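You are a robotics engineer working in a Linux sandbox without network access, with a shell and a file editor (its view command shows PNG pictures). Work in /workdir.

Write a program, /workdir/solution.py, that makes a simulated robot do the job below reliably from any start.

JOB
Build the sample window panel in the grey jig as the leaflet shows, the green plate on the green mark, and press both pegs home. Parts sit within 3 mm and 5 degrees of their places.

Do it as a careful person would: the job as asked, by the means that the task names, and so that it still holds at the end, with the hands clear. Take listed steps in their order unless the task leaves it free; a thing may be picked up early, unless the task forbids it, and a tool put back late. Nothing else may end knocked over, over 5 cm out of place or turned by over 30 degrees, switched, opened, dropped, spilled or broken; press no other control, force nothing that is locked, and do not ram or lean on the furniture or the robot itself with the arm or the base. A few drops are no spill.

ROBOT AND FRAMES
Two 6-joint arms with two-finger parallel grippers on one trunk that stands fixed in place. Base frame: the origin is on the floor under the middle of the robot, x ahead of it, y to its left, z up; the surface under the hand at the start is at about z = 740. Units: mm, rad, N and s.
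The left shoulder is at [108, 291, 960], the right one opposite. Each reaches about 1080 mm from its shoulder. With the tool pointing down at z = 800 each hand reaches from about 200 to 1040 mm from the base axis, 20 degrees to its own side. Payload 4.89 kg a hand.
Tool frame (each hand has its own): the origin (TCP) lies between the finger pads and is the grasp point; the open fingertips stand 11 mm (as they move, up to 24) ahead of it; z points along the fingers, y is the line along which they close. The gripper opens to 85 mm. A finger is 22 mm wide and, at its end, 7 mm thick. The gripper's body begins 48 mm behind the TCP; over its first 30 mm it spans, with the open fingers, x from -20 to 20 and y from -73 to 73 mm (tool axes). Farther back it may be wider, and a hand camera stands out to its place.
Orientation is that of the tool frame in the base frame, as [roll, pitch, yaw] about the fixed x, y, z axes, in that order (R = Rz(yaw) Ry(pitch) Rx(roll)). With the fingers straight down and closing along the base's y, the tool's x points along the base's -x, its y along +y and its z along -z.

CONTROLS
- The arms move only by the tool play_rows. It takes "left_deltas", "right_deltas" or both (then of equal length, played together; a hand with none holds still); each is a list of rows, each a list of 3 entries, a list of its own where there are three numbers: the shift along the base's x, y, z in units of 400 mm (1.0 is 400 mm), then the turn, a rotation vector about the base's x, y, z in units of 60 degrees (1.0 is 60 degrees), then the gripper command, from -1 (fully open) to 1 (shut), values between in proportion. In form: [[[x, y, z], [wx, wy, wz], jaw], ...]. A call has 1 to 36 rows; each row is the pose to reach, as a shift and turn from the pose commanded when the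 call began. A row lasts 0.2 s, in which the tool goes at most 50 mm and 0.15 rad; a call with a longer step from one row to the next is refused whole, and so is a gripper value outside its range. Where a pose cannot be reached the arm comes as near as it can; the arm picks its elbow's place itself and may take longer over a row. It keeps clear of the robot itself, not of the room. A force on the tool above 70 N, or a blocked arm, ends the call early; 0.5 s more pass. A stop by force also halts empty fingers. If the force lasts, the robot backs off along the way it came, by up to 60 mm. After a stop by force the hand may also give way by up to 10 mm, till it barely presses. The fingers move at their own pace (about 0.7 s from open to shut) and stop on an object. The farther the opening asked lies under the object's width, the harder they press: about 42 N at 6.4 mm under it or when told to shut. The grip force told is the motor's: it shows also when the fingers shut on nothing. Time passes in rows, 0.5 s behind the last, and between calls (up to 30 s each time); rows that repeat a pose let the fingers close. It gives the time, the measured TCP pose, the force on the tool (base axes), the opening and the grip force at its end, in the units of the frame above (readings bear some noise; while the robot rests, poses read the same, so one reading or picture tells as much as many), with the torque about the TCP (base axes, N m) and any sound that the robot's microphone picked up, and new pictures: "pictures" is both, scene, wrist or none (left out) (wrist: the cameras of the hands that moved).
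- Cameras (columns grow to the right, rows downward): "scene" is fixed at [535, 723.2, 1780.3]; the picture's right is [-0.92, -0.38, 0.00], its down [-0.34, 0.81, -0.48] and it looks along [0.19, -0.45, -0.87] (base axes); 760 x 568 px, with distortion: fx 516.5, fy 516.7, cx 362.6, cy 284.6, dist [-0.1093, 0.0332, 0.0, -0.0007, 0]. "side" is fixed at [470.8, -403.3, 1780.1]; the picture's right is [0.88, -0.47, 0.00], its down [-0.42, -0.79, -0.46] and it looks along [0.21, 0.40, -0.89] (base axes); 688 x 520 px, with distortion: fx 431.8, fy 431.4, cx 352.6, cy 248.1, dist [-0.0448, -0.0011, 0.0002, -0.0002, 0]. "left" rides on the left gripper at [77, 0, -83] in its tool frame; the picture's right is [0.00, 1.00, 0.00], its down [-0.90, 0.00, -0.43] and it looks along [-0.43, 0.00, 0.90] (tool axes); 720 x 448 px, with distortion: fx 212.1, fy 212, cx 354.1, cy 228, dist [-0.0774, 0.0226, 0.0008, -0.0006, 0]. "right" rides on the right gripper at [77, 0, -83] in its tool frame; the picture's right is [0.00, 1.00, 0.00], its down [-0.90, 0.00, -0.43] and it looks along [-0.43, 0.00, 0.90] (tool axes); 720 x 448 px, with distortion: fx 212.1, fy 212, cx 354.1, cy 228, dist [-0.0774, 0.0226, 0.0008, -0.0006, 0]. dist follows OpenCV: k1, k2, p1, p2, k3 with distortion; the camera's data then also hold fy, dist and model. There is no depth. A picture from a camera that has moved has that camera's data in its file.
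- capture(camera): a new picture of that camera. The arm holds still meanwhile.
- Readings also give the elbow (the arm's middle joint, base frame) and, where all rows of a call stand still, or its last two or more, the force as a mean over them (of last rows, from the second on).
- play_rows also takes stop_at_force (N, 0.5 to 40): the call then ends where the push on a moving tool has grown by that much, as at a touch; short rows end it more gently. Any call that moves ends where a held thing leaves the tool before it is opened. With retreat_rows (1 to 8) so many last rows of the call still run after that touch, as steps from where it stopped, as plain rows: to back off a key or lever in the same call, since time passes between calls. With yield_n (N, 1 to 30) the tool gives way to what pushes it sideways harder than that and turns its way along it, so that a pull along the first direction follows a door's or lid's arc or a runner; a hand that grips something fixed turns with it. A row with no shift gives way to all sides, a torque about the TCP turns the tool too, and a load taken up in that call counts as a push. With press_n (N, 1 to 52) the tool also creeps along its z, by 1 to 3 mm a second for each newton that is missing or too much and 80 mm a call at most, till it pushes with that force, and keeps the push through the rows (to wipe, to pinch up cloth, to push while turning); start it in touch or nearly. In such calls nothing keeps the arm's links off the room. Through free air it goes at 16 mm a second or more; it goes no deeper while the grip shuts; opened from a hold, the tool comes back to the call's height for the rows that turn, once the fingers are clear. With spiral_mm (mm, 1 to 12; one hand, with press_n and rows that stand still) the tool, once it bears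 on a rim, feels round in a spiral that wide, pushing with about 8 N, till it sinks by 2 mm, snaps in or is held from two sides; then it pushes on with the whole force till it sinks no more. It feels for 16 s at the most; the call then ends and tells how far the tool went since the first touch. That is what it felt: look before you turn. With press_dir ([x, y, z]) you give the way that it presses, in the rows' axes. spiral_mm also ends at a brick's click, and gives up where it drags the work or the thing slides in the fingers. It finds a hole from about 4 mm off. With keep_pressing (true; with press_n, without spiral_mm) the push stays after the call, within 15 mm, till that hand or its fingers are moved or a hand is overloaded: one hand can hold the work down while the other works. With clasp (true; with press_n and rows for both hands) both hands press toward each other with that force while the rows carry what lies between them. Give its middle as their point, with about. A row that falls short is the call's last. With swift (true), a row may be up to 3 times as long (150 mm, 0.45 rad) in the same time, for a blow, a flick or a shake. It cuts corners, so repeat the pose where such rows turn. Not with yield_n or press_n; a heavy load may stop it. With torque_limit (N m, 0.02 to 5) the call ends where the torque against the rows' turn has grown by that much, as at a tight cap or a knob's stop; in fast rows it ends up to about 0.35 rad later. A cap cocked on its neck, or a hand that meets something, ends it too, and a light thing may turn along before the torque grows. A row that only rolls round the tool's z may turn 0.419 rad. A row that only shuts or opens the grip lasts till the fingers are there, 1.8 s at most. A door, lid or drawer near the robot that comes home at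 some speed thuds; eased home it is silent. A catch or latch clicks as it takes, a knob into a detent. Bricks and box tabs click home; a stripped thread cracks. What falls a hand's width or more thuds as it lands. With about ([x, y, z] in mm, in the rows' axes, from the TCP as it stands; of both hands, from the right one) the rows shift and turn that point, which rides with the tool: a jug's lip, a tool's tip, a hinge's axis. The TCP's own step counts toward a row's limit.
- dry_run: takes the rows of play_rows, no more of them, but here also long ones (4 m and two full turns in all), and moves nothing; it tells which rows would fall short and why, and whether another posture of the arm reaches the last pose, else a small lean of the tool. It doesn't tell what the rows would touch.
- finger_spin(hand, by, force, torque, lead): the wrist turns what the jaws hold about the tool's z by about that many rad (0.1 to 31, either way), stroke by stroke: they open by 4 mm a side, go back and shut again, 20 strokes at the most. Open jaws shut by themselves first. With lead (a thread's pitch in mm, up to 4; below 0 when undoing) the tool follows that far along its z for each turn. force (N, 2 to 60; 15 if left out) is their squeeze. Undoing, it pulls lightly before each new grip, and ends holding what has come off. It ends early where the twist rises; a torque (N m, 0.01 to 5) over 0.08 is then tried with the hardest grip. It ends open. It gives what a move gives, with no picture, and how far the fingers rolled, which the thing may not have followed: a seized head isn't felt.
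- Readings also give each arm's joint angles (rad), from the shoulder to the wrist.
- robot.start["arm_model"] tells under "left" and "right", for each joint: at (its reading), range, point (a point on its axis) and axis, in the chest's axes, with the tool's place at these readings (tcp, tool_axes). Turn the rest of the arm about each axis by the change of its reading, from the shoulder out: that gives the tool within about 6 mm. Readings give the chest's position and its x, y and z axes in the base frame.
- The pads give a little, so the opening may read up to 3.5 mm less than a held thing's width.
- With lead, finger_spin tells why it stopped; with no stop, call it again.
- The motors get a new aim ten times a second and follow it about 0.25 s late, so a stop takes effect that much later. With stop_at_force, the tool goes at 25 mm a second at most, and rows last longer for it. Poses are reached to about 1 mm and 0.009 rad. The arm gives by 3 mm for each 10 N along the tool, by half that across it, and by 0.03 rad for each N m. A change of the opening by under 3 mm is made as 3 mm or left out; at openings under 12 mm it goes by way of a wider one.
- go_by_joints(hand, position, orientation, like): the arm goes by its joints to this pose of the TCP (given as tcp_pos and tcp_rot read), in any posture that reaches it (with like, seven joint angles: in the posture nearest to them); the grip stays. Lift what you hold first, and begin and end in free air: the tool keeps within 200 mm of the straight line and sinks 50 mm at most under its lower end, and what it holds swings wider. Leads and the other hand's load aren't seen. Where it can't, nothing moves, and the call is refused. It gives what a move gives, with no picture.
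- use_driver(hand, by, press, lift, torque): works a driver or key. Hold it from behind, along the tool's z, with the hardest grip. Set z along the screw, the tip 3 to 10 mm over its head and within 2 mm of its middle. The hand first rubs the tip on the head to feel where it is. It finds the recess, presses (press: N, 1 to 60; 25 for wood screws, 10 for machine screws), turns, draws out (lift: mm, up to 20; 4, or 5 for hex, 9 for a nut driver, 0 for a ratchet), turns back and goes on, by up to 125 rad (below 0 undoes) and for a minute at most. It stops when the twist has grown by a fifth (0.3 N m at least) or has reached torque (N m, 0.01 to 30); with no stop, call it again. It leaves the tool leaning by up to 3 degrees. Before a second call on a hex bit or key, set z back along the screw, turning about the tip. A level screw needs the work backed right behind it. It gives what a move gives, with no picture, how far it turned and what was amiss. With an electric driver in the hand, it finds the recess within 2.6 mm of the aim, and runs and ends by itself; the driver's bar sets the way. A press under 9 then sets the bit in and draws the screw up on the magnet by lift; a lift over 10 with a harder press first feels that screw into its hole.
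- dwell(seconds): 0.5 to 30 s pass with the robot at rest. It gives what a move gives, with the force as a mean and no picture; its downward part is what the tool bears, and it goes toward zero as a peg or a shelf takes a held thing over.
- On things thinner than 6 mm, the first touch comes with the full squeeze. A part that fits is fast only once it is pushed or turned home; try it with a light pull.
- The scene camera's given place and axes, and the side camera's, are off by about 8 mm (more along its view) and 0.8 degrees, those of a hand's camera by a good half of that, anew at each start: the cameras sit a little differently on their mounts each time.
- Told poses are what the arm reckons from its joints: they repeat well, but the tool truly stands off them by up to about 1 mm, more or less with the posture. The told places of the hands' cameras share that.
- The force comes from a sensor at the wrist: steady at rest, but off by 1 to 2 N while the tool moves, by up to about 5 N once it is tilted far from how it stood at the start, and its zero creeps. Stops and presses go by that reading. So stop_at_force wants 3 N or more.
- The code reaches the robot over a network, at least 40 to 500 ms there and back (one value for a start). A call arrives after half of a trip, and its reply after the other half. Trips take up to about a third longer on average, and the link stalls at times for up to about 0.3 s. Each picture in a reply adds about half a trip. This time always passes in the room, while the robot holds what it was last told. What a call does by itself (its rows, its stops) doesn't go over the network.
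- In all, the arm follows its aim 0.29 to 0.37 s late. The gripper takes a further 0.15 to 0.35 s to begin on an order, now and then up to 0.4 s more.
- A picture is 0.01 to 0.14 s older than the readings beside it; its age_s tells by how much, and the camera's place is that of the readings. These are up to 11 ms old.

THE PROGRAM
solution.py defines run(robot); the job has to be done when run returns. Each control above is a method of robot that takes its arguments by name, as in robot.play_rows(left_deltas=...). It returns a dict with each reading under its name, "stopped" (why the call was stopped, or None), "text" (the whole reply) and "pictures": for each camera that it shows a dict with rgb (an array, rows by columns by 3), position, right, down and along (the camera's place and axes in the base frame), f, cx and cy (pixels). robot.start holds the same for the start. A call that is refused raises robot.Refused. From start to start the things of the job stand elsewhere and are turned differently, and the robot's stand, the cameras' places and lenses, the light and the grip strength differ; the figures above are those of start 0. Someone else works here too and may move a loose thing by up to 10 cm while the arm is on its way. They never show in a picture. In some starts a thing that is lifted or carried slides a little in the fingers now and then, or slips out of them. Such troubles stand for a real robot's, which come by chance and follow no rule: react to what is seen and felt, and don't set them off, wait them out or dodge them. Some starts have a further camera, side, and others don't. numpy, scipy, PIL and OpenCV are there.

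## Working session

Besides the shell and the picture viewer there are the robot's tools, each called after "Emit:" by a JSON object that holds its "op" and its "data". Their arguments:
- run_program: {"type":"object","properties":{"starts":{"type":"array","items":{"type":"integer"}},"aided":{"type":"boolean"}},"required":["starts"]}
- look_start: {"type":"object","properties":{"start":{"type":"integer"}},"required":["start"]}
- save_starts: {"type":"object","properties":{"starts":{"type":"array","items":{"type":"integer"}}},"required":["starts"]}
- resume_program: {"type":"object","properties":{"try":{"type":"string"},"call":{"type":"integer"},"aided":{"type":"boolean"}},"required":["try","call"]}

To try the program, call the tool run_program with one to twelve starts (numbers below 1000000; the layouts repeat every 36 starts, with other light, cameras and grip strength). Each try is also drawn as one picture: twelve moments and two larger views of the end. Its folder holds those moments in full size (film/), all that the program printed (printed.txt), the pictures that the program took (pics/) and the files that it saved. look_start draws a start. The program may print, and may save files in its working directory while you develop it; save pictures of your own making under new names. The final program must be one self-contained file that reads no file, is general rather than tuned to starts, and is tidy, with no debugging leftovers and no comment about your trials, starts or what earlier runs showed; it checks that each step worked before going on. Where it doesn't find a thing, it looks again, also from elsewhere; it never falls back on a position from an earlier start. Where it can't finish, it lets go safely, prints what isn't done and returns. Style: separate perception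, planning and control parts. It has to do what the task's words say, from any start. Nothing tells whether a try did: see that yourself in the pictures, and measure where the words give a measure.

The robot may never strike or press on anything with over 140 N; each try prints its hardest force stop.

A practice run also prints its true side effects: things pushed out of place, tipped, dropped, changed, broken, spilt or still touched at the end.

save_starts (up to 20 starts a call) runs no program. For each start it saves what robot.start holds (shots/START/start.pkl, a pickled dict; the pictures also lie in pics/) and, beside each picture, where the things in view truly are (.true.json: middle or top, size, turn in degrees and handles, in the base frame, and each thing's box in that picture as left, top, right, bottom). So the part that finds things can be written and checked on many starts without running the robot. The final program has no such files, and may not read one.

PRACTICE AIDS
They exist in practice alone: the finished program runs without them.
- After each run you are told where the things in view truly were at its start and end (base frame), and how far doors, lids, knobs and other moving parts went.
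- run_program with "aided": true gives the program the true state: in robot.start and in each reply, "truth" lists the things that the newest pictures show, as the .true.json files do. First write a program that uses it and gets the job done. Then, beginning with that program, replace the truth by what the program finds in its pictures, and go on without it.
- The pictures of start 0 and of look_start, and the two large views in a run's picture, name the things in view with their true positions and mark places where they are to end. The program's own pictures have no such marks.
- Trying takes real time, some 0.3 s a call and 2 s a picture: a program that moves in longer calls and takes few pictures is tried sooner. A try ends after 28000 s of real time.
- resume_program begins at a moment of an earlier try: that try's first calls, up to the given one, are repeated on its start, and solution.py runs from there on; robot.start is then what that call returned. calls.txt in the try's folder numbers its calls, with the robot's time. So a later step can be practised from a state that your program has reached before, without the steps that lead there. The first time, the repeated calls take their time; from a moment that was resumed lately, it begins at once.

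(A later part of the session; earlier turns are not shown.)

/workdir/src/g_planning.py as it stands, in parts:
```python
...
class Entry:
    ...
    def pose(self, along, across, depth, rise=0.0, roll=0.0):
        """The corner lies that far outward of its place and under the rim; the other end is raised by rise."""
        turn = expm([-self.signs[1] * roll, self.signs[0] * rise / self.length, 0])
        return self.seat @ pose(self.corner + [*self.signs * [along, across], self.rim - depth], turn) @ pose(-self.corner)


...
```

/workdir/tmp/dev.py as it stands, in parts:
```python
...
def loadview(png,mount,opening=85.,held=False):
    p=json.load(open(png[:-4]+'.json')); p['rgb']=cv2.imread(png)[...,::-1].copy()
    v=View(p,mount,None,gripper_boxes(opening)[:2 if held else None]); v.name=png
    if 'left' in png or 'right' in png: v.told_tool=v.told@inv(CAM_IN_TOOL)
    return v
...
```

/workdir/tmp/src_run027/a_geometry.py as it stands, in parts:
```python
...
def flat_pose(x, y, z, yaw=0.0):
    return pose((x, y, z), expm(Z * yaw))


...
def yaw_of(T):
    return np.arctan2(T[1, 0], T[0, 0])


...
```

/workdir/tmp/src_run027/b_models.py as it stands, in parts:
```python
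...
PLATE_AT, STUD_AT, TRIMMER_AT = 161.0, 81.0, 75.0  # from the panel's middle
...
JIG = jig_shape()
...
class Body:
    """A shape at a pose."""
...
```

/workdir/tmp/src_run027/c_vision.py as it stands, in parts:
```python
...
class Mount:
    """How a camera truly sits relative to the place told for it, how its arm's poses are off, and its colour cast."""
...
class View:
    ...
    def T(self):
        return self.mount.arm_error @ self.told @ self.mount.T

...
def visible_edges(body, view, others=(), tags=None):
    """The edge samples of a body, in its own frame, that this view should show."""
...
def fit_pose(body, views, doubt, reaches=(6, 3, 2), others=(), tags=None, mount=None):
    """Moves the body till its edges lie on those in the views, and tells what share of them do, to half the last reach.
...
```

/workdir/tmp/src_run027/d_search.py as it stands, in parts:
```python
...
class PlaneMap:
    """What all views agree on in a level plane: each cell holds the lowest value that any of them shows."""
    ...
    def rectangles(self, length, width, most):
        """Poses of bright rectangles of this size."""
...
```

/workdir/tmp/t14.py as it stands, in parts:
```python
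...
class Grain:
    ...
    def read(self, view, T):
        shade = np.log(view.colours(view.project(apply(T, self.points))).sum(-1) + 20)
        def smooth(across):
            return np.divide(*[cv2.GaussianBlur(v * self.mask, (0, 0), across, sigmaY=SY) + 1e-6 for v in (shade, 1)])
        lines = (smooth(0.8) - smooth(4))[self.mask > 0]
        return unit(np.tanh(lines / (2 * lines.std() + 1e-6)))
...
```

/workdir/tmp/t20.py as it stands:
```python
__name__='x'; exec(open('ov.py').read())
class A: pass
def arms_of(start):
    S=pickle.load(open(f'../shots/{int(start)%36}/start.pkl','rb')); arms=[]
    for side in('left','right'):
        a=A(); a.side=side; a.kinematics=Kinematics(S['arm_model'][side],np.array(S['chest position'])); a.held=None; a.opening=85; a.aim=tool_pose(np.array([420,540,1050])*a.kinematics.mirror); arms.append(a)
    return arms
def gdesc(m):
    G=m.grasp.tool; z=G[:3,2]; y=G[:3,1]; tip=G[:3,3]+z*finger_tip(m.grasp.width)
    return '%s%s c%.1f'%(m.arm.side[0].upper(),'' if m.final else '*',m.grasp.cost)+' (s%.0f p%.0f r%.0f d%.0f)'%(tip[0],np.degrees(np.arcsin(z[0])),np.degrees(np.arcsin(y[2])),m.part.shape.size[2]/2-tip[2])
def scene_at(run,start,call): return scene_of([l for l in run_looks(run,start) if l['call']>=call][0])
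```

View /workdir/tmp/a.png

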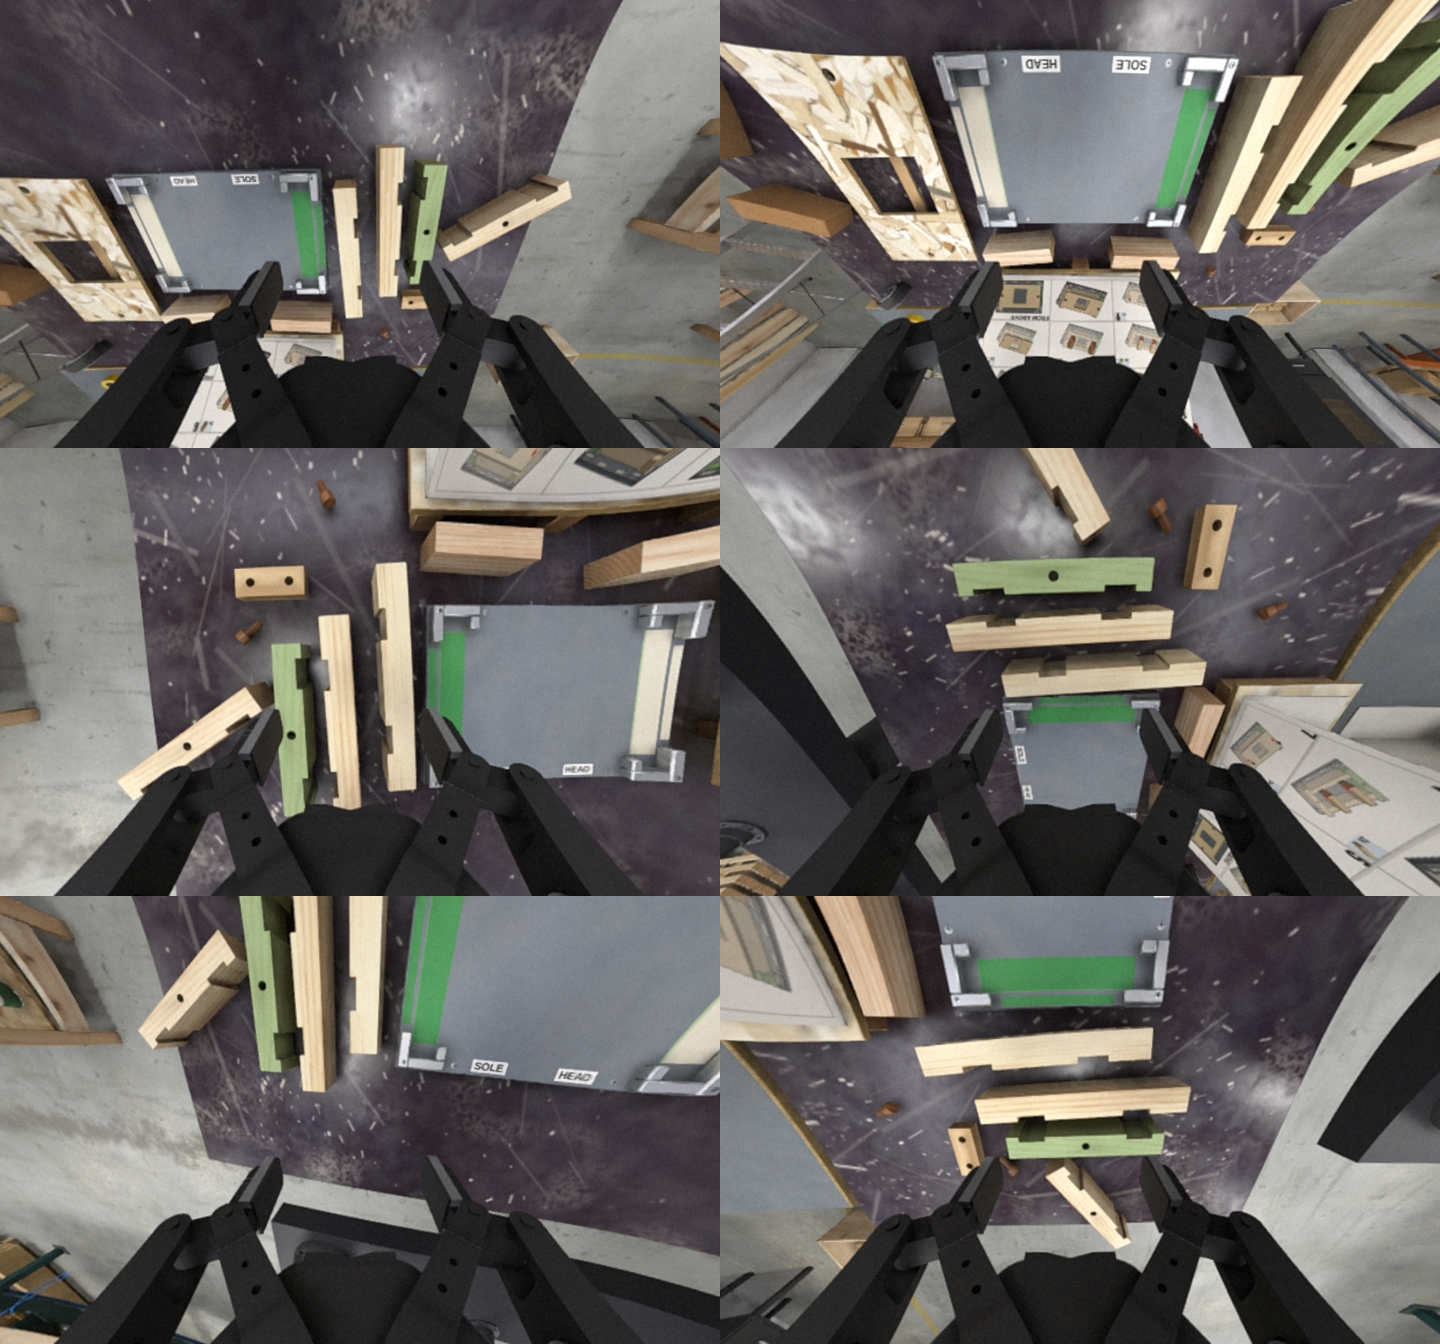

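```bash
cd /workdir/tmp; cat dev.py | head -40; cat > t43.py <<'EOF'
__name__='x'; exec(open('t24.py').read())
import glob
def scores(views,floor_z=758.):
    plane = PlaneMap(views, floor_z, ((300, 1150), (-500, 700)), greenness); out=[]
    for mark in plane.rectangles(200, 37, 3):
        for yaw in (0, np.pi):
            jig = Body(JIG, mark @ flat_pose(0, 0, 0, yaw) @ pose((0, -PLATE_AT, 0))); T0=jig.T
            share = fit_pose(jig, views, [20, 20, 20, 0.02, 0.02, 0.1], (12, 8, 5, 3, 2))
            out.append((round(share,2),len(visible_edges(jig, views[-1])[0]),np.round(T0[:2,3]).tolist(),round(np.degrees(yaw_of(T0))),np.round(jig.T[:3,3]).tolist(),round(np.degrees(yaw_of(jig.T)))))
    return out
if __name__=='x' and 'one' in sys.argv:
  v=loadview('/workdir/runs/028_start20/pics/004_left.png',Mount(),85,False)
  for o in scores([v]): print(o)
if 'all' in sys.argv:
  for d in sorted(glob.glob('/workdir/runs/02[3478]_start*')):
    f=sorted(glob.glob(d+'/pics/*left.png'))[1]; S=sorted(scores([loadview(f,Mount(),85,False)]),reverse=True)
    print(d[14:],[(s[0],s[1],s[5]) for s in S[:3]],S[0][2],S[0][4])
EOF
python3 t43.py one all
```

```text
import glob,json,pickle,sys,time
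for _f in sorted(glob.glob('/workdir/src/[a-y]_*.py')): exec(compile(open(_f).read(),_f,'exec'))
_state={}; _dbg=[]
def log(*a):
    if "-v" in sys.argv: print(*a)
np.set_printoptions(precision=2,suppress=True,linewidth=170)
CAM_IN_TOOL=pose([77,0,-83],np.array([[0,1,0],[-np.cos(0.4451),0,-np.sin(0.4451)],[-np.sin(0.4451),0,np.cos(0.4451)]]).T)
def loadview(png,mount,opening=85.,held=False):
    p=json.load(open(png[:-4]+'.json')); p['rgb']=cv2.imread(png)[...,::-1].copy()
    v=View(p,mount,None,gripper_boxes(opening)[:2 if held else None]); v.name=png
    if 'left' in png or 'right' in png: v.told_tool=v.told@inv(CAM_IN_TOOL)
    return v
def save(f,rgb): cv2.imwrite(f,np.ascontiguousarray(np.clip(rgb,0,255).astype(np.uint8)[...,::-1]))
def overlay(v,bodies,others=None,s=2,mask=True,reach=2):
    im=np.clip(cv2.resize(v.image,None,fx=s,fy=s,interpolation=cv2.INTER_CUBIC),0,255).astype(np.uint8)
    if mask:
        m=cv2.resize(v.clear_of_gripper(),None,fx=s,fy=s,interpolation=cv2.INTER_NEAREST)
        cv2.drawContours(im,cv2.findContours(m,cv2.RETR_LIST,cv2.CHAIN_APPROX_NONE)[0],-1,(0,90,255),1)
    for b in bodies:
        m=match_edges(b,v,reach,bodies if others is None else others)
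        if not m: continue
        e,_=edge_errors(b,m)
        for p,ee,w in zip(v.project(apply(b.T,m['points'])),e,m['weight']):
            cv2.circle(im,tuple(np.rint(((p+.5)*s-.5)*16).astype(int)),18,(0,255,255) if abs(ee)<1 and w>.15 else (255,0,0),-1,cv2.LINE_AA,4)
    return im
def montage(ims,cols,f):
    h=max(i.shape[0] for i in ims); w=max(i.shape[1] for i in ims)
    M=np.zeros((-(-len(ims)//cols)*h,cols*w,3),np.uint8)
    for k,i in enumerate(ims): M[k//cols*h:k//cols*h+i.shape[0],k%cols*w:k%cols*w+i.shape[1]]=np.clip(i,0,255) if i.ndim==3 else np.clip(i,0,255)[...,None]
    save(f,M)
def show(T): return np.r_[T[:3,3],np.degrees(Rotation.from_matrix(T[:3,:3]).as_euler('xyz'))]
def edge_report(b,views,others=(),tags=None):
    """mean offset in mm (outward +) of each straight edge"""
    D={}
    for v in views:
        m=match_edges(b,v,3,others,tags)
        if not m: continue
        e,J=edge_errors(b,m)
        for p,t,g,ee,w,j in zip(m['points'],m['tangents'],m['tags'],e,m['weight'],J):
            if w<.3 or g in('upright',): continue
(0.49, 378, [680.0, 94.0], 0, [684.0, 100.0, 752.0], 0)
(0.56, 353, [680.0, 416.0], 180, [685.0, 420.0, 755.0], 179)
023_start20 [(0.94, 378, 0), (0.53, 353, 179)] [680.0, 96.0] [684.0, 104.0, 747.0]
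023_start22 [(0.97, 378, 0), (0.5, 332, -179)] [725.0, 164.0] [727.0, 164.0, 758.0]
023_start23 [(0.94, 378, 0), (0.44, 308, -179)] [675.0, 154.0] [678.0, 158.0, 753.0]
023_start24 [(0.96, 378, 0), (0.51, 342, -180)] [682.0, 104.0] [684.0, 108.0, 752.0]
023_start25 [(0.52, 375, 0), (0.42, 369, 179)] [725.0, 104.0] [728.0, 104.0, 762.0]
023_start29 [(0.93, 378, 0), (0.47, 369, 178)] [728.0, 106.0] [730.0, 106.0, 760.0]
023_start30 [(0.92, 378, 0), (0.55, 374, -179)] [675.0, 6.0] [679.0, 10.0, 753.0]
023_start31 [(0.97, 378, 0), (0.57, 359, -179)] [680.0, 62.0] [679.0, 59.0, 764.0]
023_start32 [(0.95, 378, 0), (0.47, 312, 180)] [672.0, 156.0] [675.0, 161.0, 754.0]
023_start34 [(0.92, 378, 0), (0.48, 370, 180)] [735.0, 54.0] [736.0, 57.0, 755.0]
023_start35 [(0.92, 378, 0), (0.55, 366, -180)] [732.0, 59.0] [734.0, 61.0, 757.0]
023_start9 [(0.99, 378, 0), (0.38, 378, 179)] [675.0, -38.0] [675.0, -38.0, 759.0]
024_start37 [(0.98, 304, 1), (0.57, 276, -179)] [625.0, 106.0] [627.0, 107.0, 758.0]
024_start39 [(0.98, 378, 0), (0.46, 378, 180)] [672.0, -44.0] [674.0, -42.0, 760.0]
024_start42 [(0.99, 326, 0), (0.44, 333, -180)] [632.0, 9.0] [636.0, 10.0, 760.0]
024_start45 [(0.98, 378, 0), (0.42, 378, -180)] [678.0, -44.0] [681.0, -43.0, 755.0]
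024_start46 [(0.97, 378, 0), (0.46, 340, 180)] [725.0, 164.0] [727.0, 161.0, 761.0]
024_start49 [(0.98, 306, 0), (0.53, 338, 180)] [625.0, -38.0] [628.0, -38.0, 761.0]
024_start54 [(0.95, 375, -1), (0.52, 361, 179)] [775.0, 99.0] [777.0, 104.0, 752.0]
024_start55 [(0.96, 378, 0), (0.44, 310, 180)] [675.0, 162.0] [676.0, 156.0, 764.0]
024_start57 [(0.92, 378, 0), (0.52, 373, -180)] [730.0, 9.0] [735.0, 10.0, 753.0]
024_start58 [(0.96, 378, 0), (0.55, 347, -179)] [735.0, 154.0] [739.0, 158.0, 754.0]
024_start64 [(0.9, 378, 0), (0.46, 370, 179)] [728.0, 56.0] [728.0, 56.0, 760.0]
024_start70 [(0.92, 378, 0), (0.52, 370, 180)] [725.0, 56.0] [727.0, 58.0, 759.0]
027_start72 [(0.95, 378, 0), (0.49, 334, 179)] [725.0, 154.0] [730.0, 159.0, 753.0]
027_start74 [(0.95, 378, 0), (0.61, 370, 180)] [722.0, 62.0] [723.0, 61.0, 763.0]
027_start76 [(0.97, 378, 0), (0.48, 370, 180)] [675.0, 54.0] [678.0, 56.0, 755.0]
027_start77 [(0.94, 378, 0), (0.32, 336, 179)] [678.0, 104.0] [680.0, 111.0, 749.0]
027_start79 [(0.98, 378, 0), (0.38, 373, 180)] [675.0, 12.0] [676.0, 12.0, 762.0]
027_start80 [(0.98, 306, 0), (0.57, 297, -180)] [628.0, 59.0] [629.0, 60.0, 760.0]
027_start83 [(0.96, 378, 0), (0.45, 372, 180)] [728.0, 9.0] [729.0, 10.0, 754.0]
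027_start84 [(0.97, 378, 0), (0.5, 371, 179)] [680.0, 56.0] [680.0, 59.0, 754.0]
027_start86 [(0.95, 378, 0), (0.49, 313, 179)] [675.0, 162.0] [675.0, 156.0, 766.0]
027_start87 [(0.89, 378, -1), (0.47, 370, 180)] [720.0, 56.0] [721.0, 58.0, 755.0]
027_start88 [(0.98, 306, 0), (0.46, 331, 180)] [625.0, 6.0] [627.0, 7.0, 761.0]
027_start89 [(0.97, 315, 0), (0.64, 309, 180)] [635.0, 56.0] [635.0, 59.0, 755.0]
028_start18 [(0.95, 374, -1), (0.5, 364, 179)] [782.0, 109.0] [783.0, 113.0, 753.0]
028_start19 [(0.97, 378, 0), (0.5, 305, 179)] [678.0, 154.0] [679.0, 159.0, 753.0]
028_start20 [(0.56, 353, 179), (0.49, 378, 0)] [680.0, 416.0] [685.0, 420.0, 755.0]
028_start21 [(0.94, 378, 0), (0.47, 373, 180)] [728.0, 9.0] [727.0, 9.0, 760.0]
028_start22 [(0.95, 378, 0), (0.52, 330, -179)] [725.0, 164.0] [727.0, 164.0, 758.0]
028_start23 [(0.94, 378, 0), (0.49, 312, 178)] [675.0, 154.0] [678.0, 158.0, 753.0]
028_start24 [(0.96, 378, 0), (0.51, 342, -180)] [682.0, 104.0] [684.0, 108.0, 752.0]
028_start25 [(0.52, 375, 0), (0.42, 369, 179)] [725.0, 104.0] [728.0, 103.0, 762.0]
028_start26 [(0.98, 306, 0), (0.52, 262, 179)] [625.0, 152.0] [626.0, 156.0, 754.0]
028_start27 [(0.97, 302, -1), (0.54, 279, 179)] [622.0, 104.0] [624.0, 105.0, 759.0]
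028_start28 [(0.94, 378, -1), (0.54, 370, 179)] [728.0, 59.0] [725.0, 59.0, 762.0]
028_start29 [(0.93, 378, 0), (0.47, 369, 177)] [728.0, 106.0] [730.0, 106.0, 760.0]
```

```bash
cd /workdir && wc -l src/*.py && cat build.sh && ls tmp | head -80 && ls
```

```text
   130 src/a_geometry.py
   209 src/b_models.py
   306 src/c_vision.py
   238 src/d_search.py
   273 src/e_scene.py
    79 src/f_kinematics.py
   395 src/g_planning.py
   130 src/m_control.py
   405 src/n_skills.py
   207 src/z_job.py
  2372 total
#!/bin/bash
# build.sh [dev files appended after the job]; with none, the logging lines are left out
cd /workdir
if [ $# -gt 0 ]; then cat src/[a-z]_*.py "$@" > solution.py
else cat src/[a-z]_*.py | grep -vE '^\s*(log\(|_state\[|_dbg\[)' | sed 's/except Snag as snag:/except Snag:/' > solution.py; fi
python3 -c "import ast;ast.parse(open('/workdir/solution.py').read())"
_res.py
a.png
b.png
ba.py
base.py
base2.py
cal005.pkl
cam.py
cfg.py
dev.py
devlog.py
dragtest.py
drops.py
e1.py
e2.py
e30.py
e31.py
e32.py
e33.py
e34.py
e35.py
e36.py
e37.py
ed.py
kin.py
l0.txt
l26.txt
l4.txt
l8.txt
lint.py
m0.txt
m1.txt
m_survey.py
mkresume.py
mont.py
orth.py
ov.py
p1.py
p2.py
p3.py
p4.py
prof.out
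q1.py
q2.py
q3.py
slid022.pkl
slid023.pkl
src_bak_0930
src_before_recovery
src_run023
src_run027
sum.sh
t1.py
t10.py
t11.py
t12.py
t13.py
t14.py
t15.py
t16.py
t17.py
t18.py
t19.py
t2.py
t20.py
t21.py
t21_m0.txt
t21_m1.txt
t21_plan.txt
t22.py
t23.py
t24.py
t25.py
t26.py
t27.py
t28.py
t29.py
t3.py
t30.py
t31.py
build.sh
pics
runs
shots
solution.py
src
start0
tmp
```

```bash
cd /workdir && cat src/a_geometry.py src/b_models.py
```

```text
"""Builds the sample window panel in its jig: plates, studs, trimmers, insulation, board and pegs.

Parts of this file: geometry and models, perception, planning, control, and the job itself.
Lengths are in mm, angles in rad, poses are 4 x 4 matrices in the base frame unless said otherwise.
"""
import contextlib
import copy
import functools
import itertools
from collections import namedtuple

import cv2
import numpy as np
from scipy.spatial.transform import Rotation

# ======================================================================================
# Geometry
# ======================================================================================

X, Y, Z = np.eye(3)
DOWN = np.diag([-1.0, 1.0, -1.0])  # the tool pointing down, its camera toward the robot
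rad = np.radians
norm = np.linalg.norm


def expm(vector):
    return Rotation.from_rotvec(vector).as_matrix()


def logm(matrix):
    return Rotation.from_matrix(matrix[:3, :3]).as_rotvec()


def pose(position=(0, 0, 0), rotation=np.eye(3)):
    """One pose, or a stack of them from stacks of positions or rotations."""
    count = np.broadcast_shapes(np.shape(position)[:-1], np.shape(rotation)[:-2])
    out = np.tile(np.eye(4), (*count, 1, 1))
    out[..., :3, :3], out[..., :3, 3] = rotation, position
    return out


def flat_pose(x, y, z, yaw=0.0):
    return pose((x, y, z), expm(Z * yaw))


HALF_TURN, END_OVER_END = flat_pose(0, 0, 0, np.pi), pose(rotation=expm(Y * np.pi))


def inv(T):
    return pose(-T[:3, 3] @ T[:3, :3], T[:3, :3].T)


def apply(T, points):
    return np.asarray(points, float) @ T[:3, :3].T + T[:3, 3]


def shifted(T, offset):
    return pose(T[:3, 3] + offset, T[:3, :3])


def nudged(T, step):
    """T shifted by step[:3] and turned about its own origin by the rotation vector step[3:]."""
    return pose(T[:3, 3] + step[:3], expm(step[3:]) @ T[:3, :3])


def difference(T, reference):
    """The step that nudges reference onto T."""
    return np.r_[T[:3, 3] - reference[:3, 3], logm(T[:3, :3] @ reference[:3, :3].T)]


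def yaw_of(T):
    return np.arctan2(T[1, 0], T[0, 0])


def wrap(angle):
    return (angle + np.pi) % (2 * np.pi) - np.pi


def unit(vector):
    return vector / np.maximum(norm(vector, axis=-1, keepdims=True), 1e-9)


def turn_between(a, b):
    """The shortest rotation vector that takes direction a to direction b."""
    axis = np.cross(a, b)
    return unit(axis) * np.arctan2(norm(axis), a @ b)


def grid(*ticks):
    """All combinations of the ticks, one in a row."""
    return np.stack(np.meshgrid(*ticks), -1).reshape(-1, len(ticks))


def circle(radius, count):
    """Level offsets, evenly round a circle."""
    return [radius * np.array([np.cos(a), np.sin(a), 0]) for a in np.linspace(0, 2 * np.pi, count, endpoint=False)]


def box(x, y, z):
    """An axis-aligned box from three (low, high) ranges, as its two extreme corners."""
    return np.sort(np.array([x, y, z], float), axis=1).T


def box_distance(boxes, points):
    """Signed distance of each point to the nearest of the boxes."""
    gaps = np.maximum(boxes[:, None, 0] - points, points - boxes[:, None, 1])
    return (norm(np.maximum(gaps, 0), axis=2) + np.minimum(gaps.max(2), 0)).min(0)


def surface_points(boxes, spacing):
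    """Points on the faces of the boxes, at most spacing apart."""
    clouds = []
    for low, high in boxes:
        points = grid(*[np.linspace(a, b, int(np.ceil((b - a) / spacing)) + 1) for a, b in zip(low, high)])
        clouds.append(points[((points == low) | (points == high)).any(1)])
    return np.concatenate(clouds)


def sight_blocked(boxes, eye, points):
    """Which of the points are hidden from the eye by one of the boxes."""
    rays = points - eye
    scale = 1 / np.where(np.abs(rays) < 1e-9, 1e-9, rays)
    hidden = np.zeros(len(points), bool)
    for low, high in boxes:
        a, b = (low - eye) * scale, (high - eye) * scale
        enter, leave = np.minimum(a, b).max(1), np.maximum(a, b).min(1)
        hidden |= (enter < leave) & (enter < 1) & (leave > 0)
    return hidden


# ======================================================================================
# Models of the things (each in its own frame: origin in the middle, x along it, z up)
# ======================================================================================

TIMBER_WIDTH, TIMBER_HEIGHT = 38.0, 63.0
NOTCH_WIDTH, NOTCH_DEPTH = 39.2, 8.0
PLATE_AT, STUD_AT, TRIMMER_AT = 161.0, 81.0, 75.0  # from the panel's middle
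JIG_THICKNESS, POCKET_DEPTH, BOARD_THICKNESS = 18.0, 14.0, 9.0
PEG_HEAD, PEG_SHANK = 12.0, 29.0  # their lengths
PEG_HEAD_RADIUS, PEG_SHANK_RADIUS, PEG_TIP_RADIUS = 10.5, 6.0, 4.75
PEG_LYING = pose((0, 0, 8.9), expm(Y * rad(10)))  # how a peg lies over a point of a level surface


class Shape:
    """The visible edges of a thing, as closely spaced samples, and its bulk, as boxes."""

    def __init__(self, size, boxes):
        self.size = np.array(size, float)
        self.boxes = np.array(boxes, float).reshape(-1, 2, 3)
        self.hull = np.array([[self.boxes[:, 0].min(0), self.boxes[:, 1].max(0)]])
        self.opaque = self.boxes + np.array([[0.15], [-0.15]])  # what surely hides its own far edges
        self.samples = np.zeros((0, 4, 3))  # point, tangent, normals of the two faces that meet
        self.tags = np.zeros(0, "U8")

    def bulk(self):
        return surface_points(self.hull, 22)

    def add_edge(self, a, b, face, other_face, tag, spacing=4.0, margin=1.5):
        a, b = np.array(a, float), np.array(b, float)
        length, tangent = norm(b - a), unit(b - a)
        count = max(2, int(length / spacing))
        for s in np.linspace(margin, length - margin, count):
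            self._add([a + tangent * s, tangent, face, other_face], tag)

    def add_outline(self, corners, z, face, tag, walls=True, **options):
        """A closed outline at height z, with the material on its left."""
        for a, b in zip(corners, np.roll(corners, -1, axis=0)):
            wall = np.cross(unit(np.r_[np.subtract(b, a), 0]), Z) if walls else face
            self.add_edge([*a, z], [*b, z], face, wall, tag, **options)

    def add_hole(self, x, y, z, radius):
        for angle in np.linspace(0, 2 * np.pi, int(radius * 3), endpoint=False):
            out = np.array([np.cos(angle), np.sin(angle), 0])
            self._add([np.array([x, y, z]) + radius * out, np.cross(out, Z), Z, -out], "hole")

    def _add(self, sample, tag):
        self.samples = np.concatenate([self.samples, [sample]])
        self.tags = np.append(self.tags, tag)

    def edges_from(self, eye):
        """Points, tangents and tags of the edges that face an eye (given in the shape's frame)."""
        points, tangents, face, other_face = self.samples.transpose(1, 0, 2)
        sight = unit(eye - points)
        first, second = (face * sight).sum(1), (other_face * sight).sum(1)
        shown = np.maximum(first, second) > 0.08
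        return points[shown], tangents[shown], self.tags[shown]


class PegShape(Shape):
    """A peg with its tip toward +x. Being round, it has an outline that depends on where it is seen from."""

    def __init__(self):
        self.end = (PEG_HEAD + PEG_SHANK) / 2
        self.neck = PEG_HEAD - self.end
        self.barrels = (-self.end, self.neck, PEG_HEAD_RADIUS), (self.neck, self.end, PEG_SHANK_RADIUS)
        super().__init__((2 * self.end, 2 * PEG_HEAD_RADIUS, 2 * PEG_HEAD_RADIUS),
                         [box((a, b), (-r, r), (-r, r)) for a, b, r in self.barrels])
        self.opaque = self.boxes * [1, 0.68, 0.68]

    def edges_from(self, eye):
        toward = unit(eye * [0, 1, 1])
        aside = np.cross(X, toward)
        edges = [(X * x + s * r * aside, X) for a, b, r in self.barrels for x in np.arange(a + 2, b - 1, 2.0) for s in (-1, 1)]
        for x, r, facing in ((-self.end, PEG_HEAD_RADIUS, -1), (self.neck, PEG_HEAD_RADIUS, 1), (self.end, PEG_TIP_RADIUS, 1)):
            half = toward * (-1 if (eye[0] - x) * facing > 0 else 1)
            for angle in np.linspace(-1.2, 1.2, int(r)):
                out = half * np.cos(angle) + aside * np.sin(angle)
                if x != self.neck or abs(r * np.sin(angle)) > PEG_SHANK_RADIUS + 0.5:
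                    edges.append((X * x + r * out, np.cross(X, out)))
        return *np.array(edges).transpose(1, 0, 2), np.full(len(edges), "top")


def rectangle(x, y):
    return np.array([(x[0], y[0]), (x[1], y[0]), (x[1], y[1]), (x[0], y[1])], float)


def beam_shape(length, width, height, notch_at=None, bevel=0.9):
    """A beam with eased edges; with notch_at it has two notches in its +y face, that far from its middle."""
    x, y, z = length / 2, width / 2, height / 2
    floor = y - NOTCH_DEPTH
    outline, boxes = [(-x, -y), (x, -y), (x, y)], [box((-x, x), (-y, y), (-z, z))]
    if notch_at:
        inner, outer = notch_at - NOTCH_WIDTH / 2, notch_at + NOTCH_WIDTH / 2
        outline += [(outer, y), (outer, floor), (inner, floor), (inner, y),
                    (-inner, y), (-inner, floor), (-outer, floor), (-outer, y)]
        boxes = [box((-x, x), (-y, floor), (-z, z))]
        boxes += [box(span, (-y, y), (-z, z)) for span in ((-x, -outer), (-inner, inner), (outer, x))]
    outline = np.array(outline + [(-x, y)])
    shape = Shape((length, width, height), boxes)
    shape.add_outline(outline, z - bevel, Z, "top")
    shape.add_outline(outline, bevel - z, -Z, "bottom")
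    for before, corner, after in zip(np.roll(outline, 1, 0), outline, np.roll(outline, -1, 0)):
        a, b = unit(np.r_[corner - before, 0]), unit(np.r_[after - corner, 0])
        if np.cross(a, b)[2] > 0:
            shape.add_edge([*corner, -z], [*corner, z], np.cross(a, Z), np.cross(b, Z), "upright", margin=4.0)
    return shape


def plate_shape():
    shape = beam_shape(240.0, TIMBER_WIDTH, TIMBER_HEIGHT, STUD_AT)
    shape.add_hole(0, 0, TIMBER_HEIGHT / 2, 6.0)
    return shape


def board_shape():
    x, y, z, window_x, window_y = 180.0, 100.0, BOARD_THICKNESS / 2, 55.5, 61.5
    boxes = [box((s * window_x, s * x), (-y, y), (-z, z)) for s in (-1, 1)]
    boxes += [box((-x, x), (s * window_y, s * y), (-z, z)) for s in (-1, 1)]
    shape = Shape((2 * x, 2 * y, 2 * z), boxes)
    shape.add_outline(rectangle((-x, x), (-y, y)), z, Z, "top", spacing=6.0)
    shape.add_outline(rectangle((-window_x, window_x), (-window_y, window_y))[::-1], z, Z, "top")
    for s in (-1, 1):
        shape.add_hole(s * PLATE_AT, 0, z, 6.3)
    return shape


def ring_shape(radius):
    shape = Shape((2 * radius, 2 * radius, 0), [box((0, 0), (0, 0), (0, 0))])
    shape.add_hole(0, 0, 0, radius)
    return shape


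def jig_shape():
    """The jig; its origin is on its floor, and its +y end bears the green mark."""
    boxes = [box((-139, 139), (-199, 199), (-JIG_THICKNESS, 0))]
    for sx in (-1, 1):
        for sy in (-1, 1):
            boxes += [box((sx * 120.5, sx * 136), (sy * 127, sy * 196), (0, POCKET_DEPTH)),
                      box((sx * 87, sx * 136), (sy * 180.5, sy * 196), (0, POCKET_DEPTH)),
                      box((sx * 103, sx * 136), (sy * 127, sy * 141.5), (0, POCKET_DEPTH))]
    shape = Shape((278, 398, 0), boxes)
    for s in (-1, 1):
        shape.add_edge((s * 139, -120, 0), (s * 139, 120, 0), Z, Z, "rim", spacing=6.0)
        shape.add_outline(rectangle((-134.7, -115.7), (s * 60 - 25.3, s * 60 + 25.3)), 0, Z, "label", walls=False)
    shape.add_outline(rectangle((-99.8, 99.5), (142.0, 178.8)), 0, Z, "mark", walls=False)
    shape.add_outline(rectangle((-100.1, 100.2), (-180.0, -142.7)), 0, Z, "mark", walls=False)
    return shape


def leaflet_shape():
    """The room that the leaflet and its pallet take up behind the jig, in the jig's frame."""
    steps = [box((258 + 0.7 * (z - 32), 600), (-225, 225), (z, z + 15)) for z in range(32, 300, 15)]
    return Shape((342, 450, 330), [box((255, 600), (-240, 240), (-JIG_THICKNESS, 32))] + steps)


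def peg_pose(centre, axis):
    """A peg's pose, with its z axis upward as far as can be, or toward the robot if it stands."""
    side = unit(np.cross(Z if abs(axis[2]) < 0.9 else -X, axis))
    return pose(centre, np.array([axis, side, np.cross(axis, side)]).T)


def finger_tip(opening):
    """How far the fingertips stand ahead of the TCP."""
    return np.sqrt(57.5 ** 2 - (opening / 2 - 5.5) ** 2) - 33.0


def gripper_boxes(opening):
    """The bulk of the fingers, their links and the palm, in the tool frame."""
    tip, y = finger_tip(opening), opening / 2
    boxes = [box((-32, 32), (-42, 42), (-140, -72)), box((-20, 20), (-45, 45), (-80, -50))]
    for s in (-1, 1):
        boxes += [box((-11, 11), (s * y, s * (y + 8)), (tip - 38, tip)),
                  box((-8, 8), (s * y, s * (y + 13)), (tip - 38, tip - 17)),
                  box((-18, 18), (s * y, s * (y + 15)), (tip - 55, tip - 37)),
                  box((-14, 14), (s * y, s * (y + 32)), (-90, tip - 44)),
                  box((-20, 20), (s * (y / 2 + 2), s * (y + 15)), (-90, tip - 50))]
    return np.array(boxes)


@functools.lru_cache(maxsize=None)
def hand_bulk(opening):
    """Points on the surface of the whole hand, with its camera, in the tool frame."""
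    fittings = [box((64, 104), (-15, 15), (-116, -75)), box((32, 70), (-6, 6), (-135, -98)),
                box((-58, -30), (-20, 20), (-122, -72))]
    return np.concatenate([surface_points(gripper_boxes(opening)[2:], 11), surface_points(fittings, 20),
                           surface_points(gripper_boxes(opening)[:2], 20)])


PLATE = plate_shape()
STUD = beam_shape(298.6, TIMBER_WIDTH, TIMBER_HEIGHT, TRIMMER_AT)
TRIMMER = beam_shape(139.0, TIMBER_WIDTH, TIMBER_HEIGHT)
BLOCK = beam_shape(122.0, 46.0, 61.0, bevel=1.8)
BOARD = board_shape()
PEG = PegShape()
PEG_FACE = ring_shape(PEG_HEAD_RADIUS - 0.1)
BOARD_HOLE = ring_shape(6.3)
STAND = beam_shape(100.0, 40.0, 28.0)
JIG = jig_shape()
LEAFLET = leaflet_shape()


class Body:
    """A shape at a pose."""

    def __init__(self, shape, T):
        self.shape, self.T = shape, T
```

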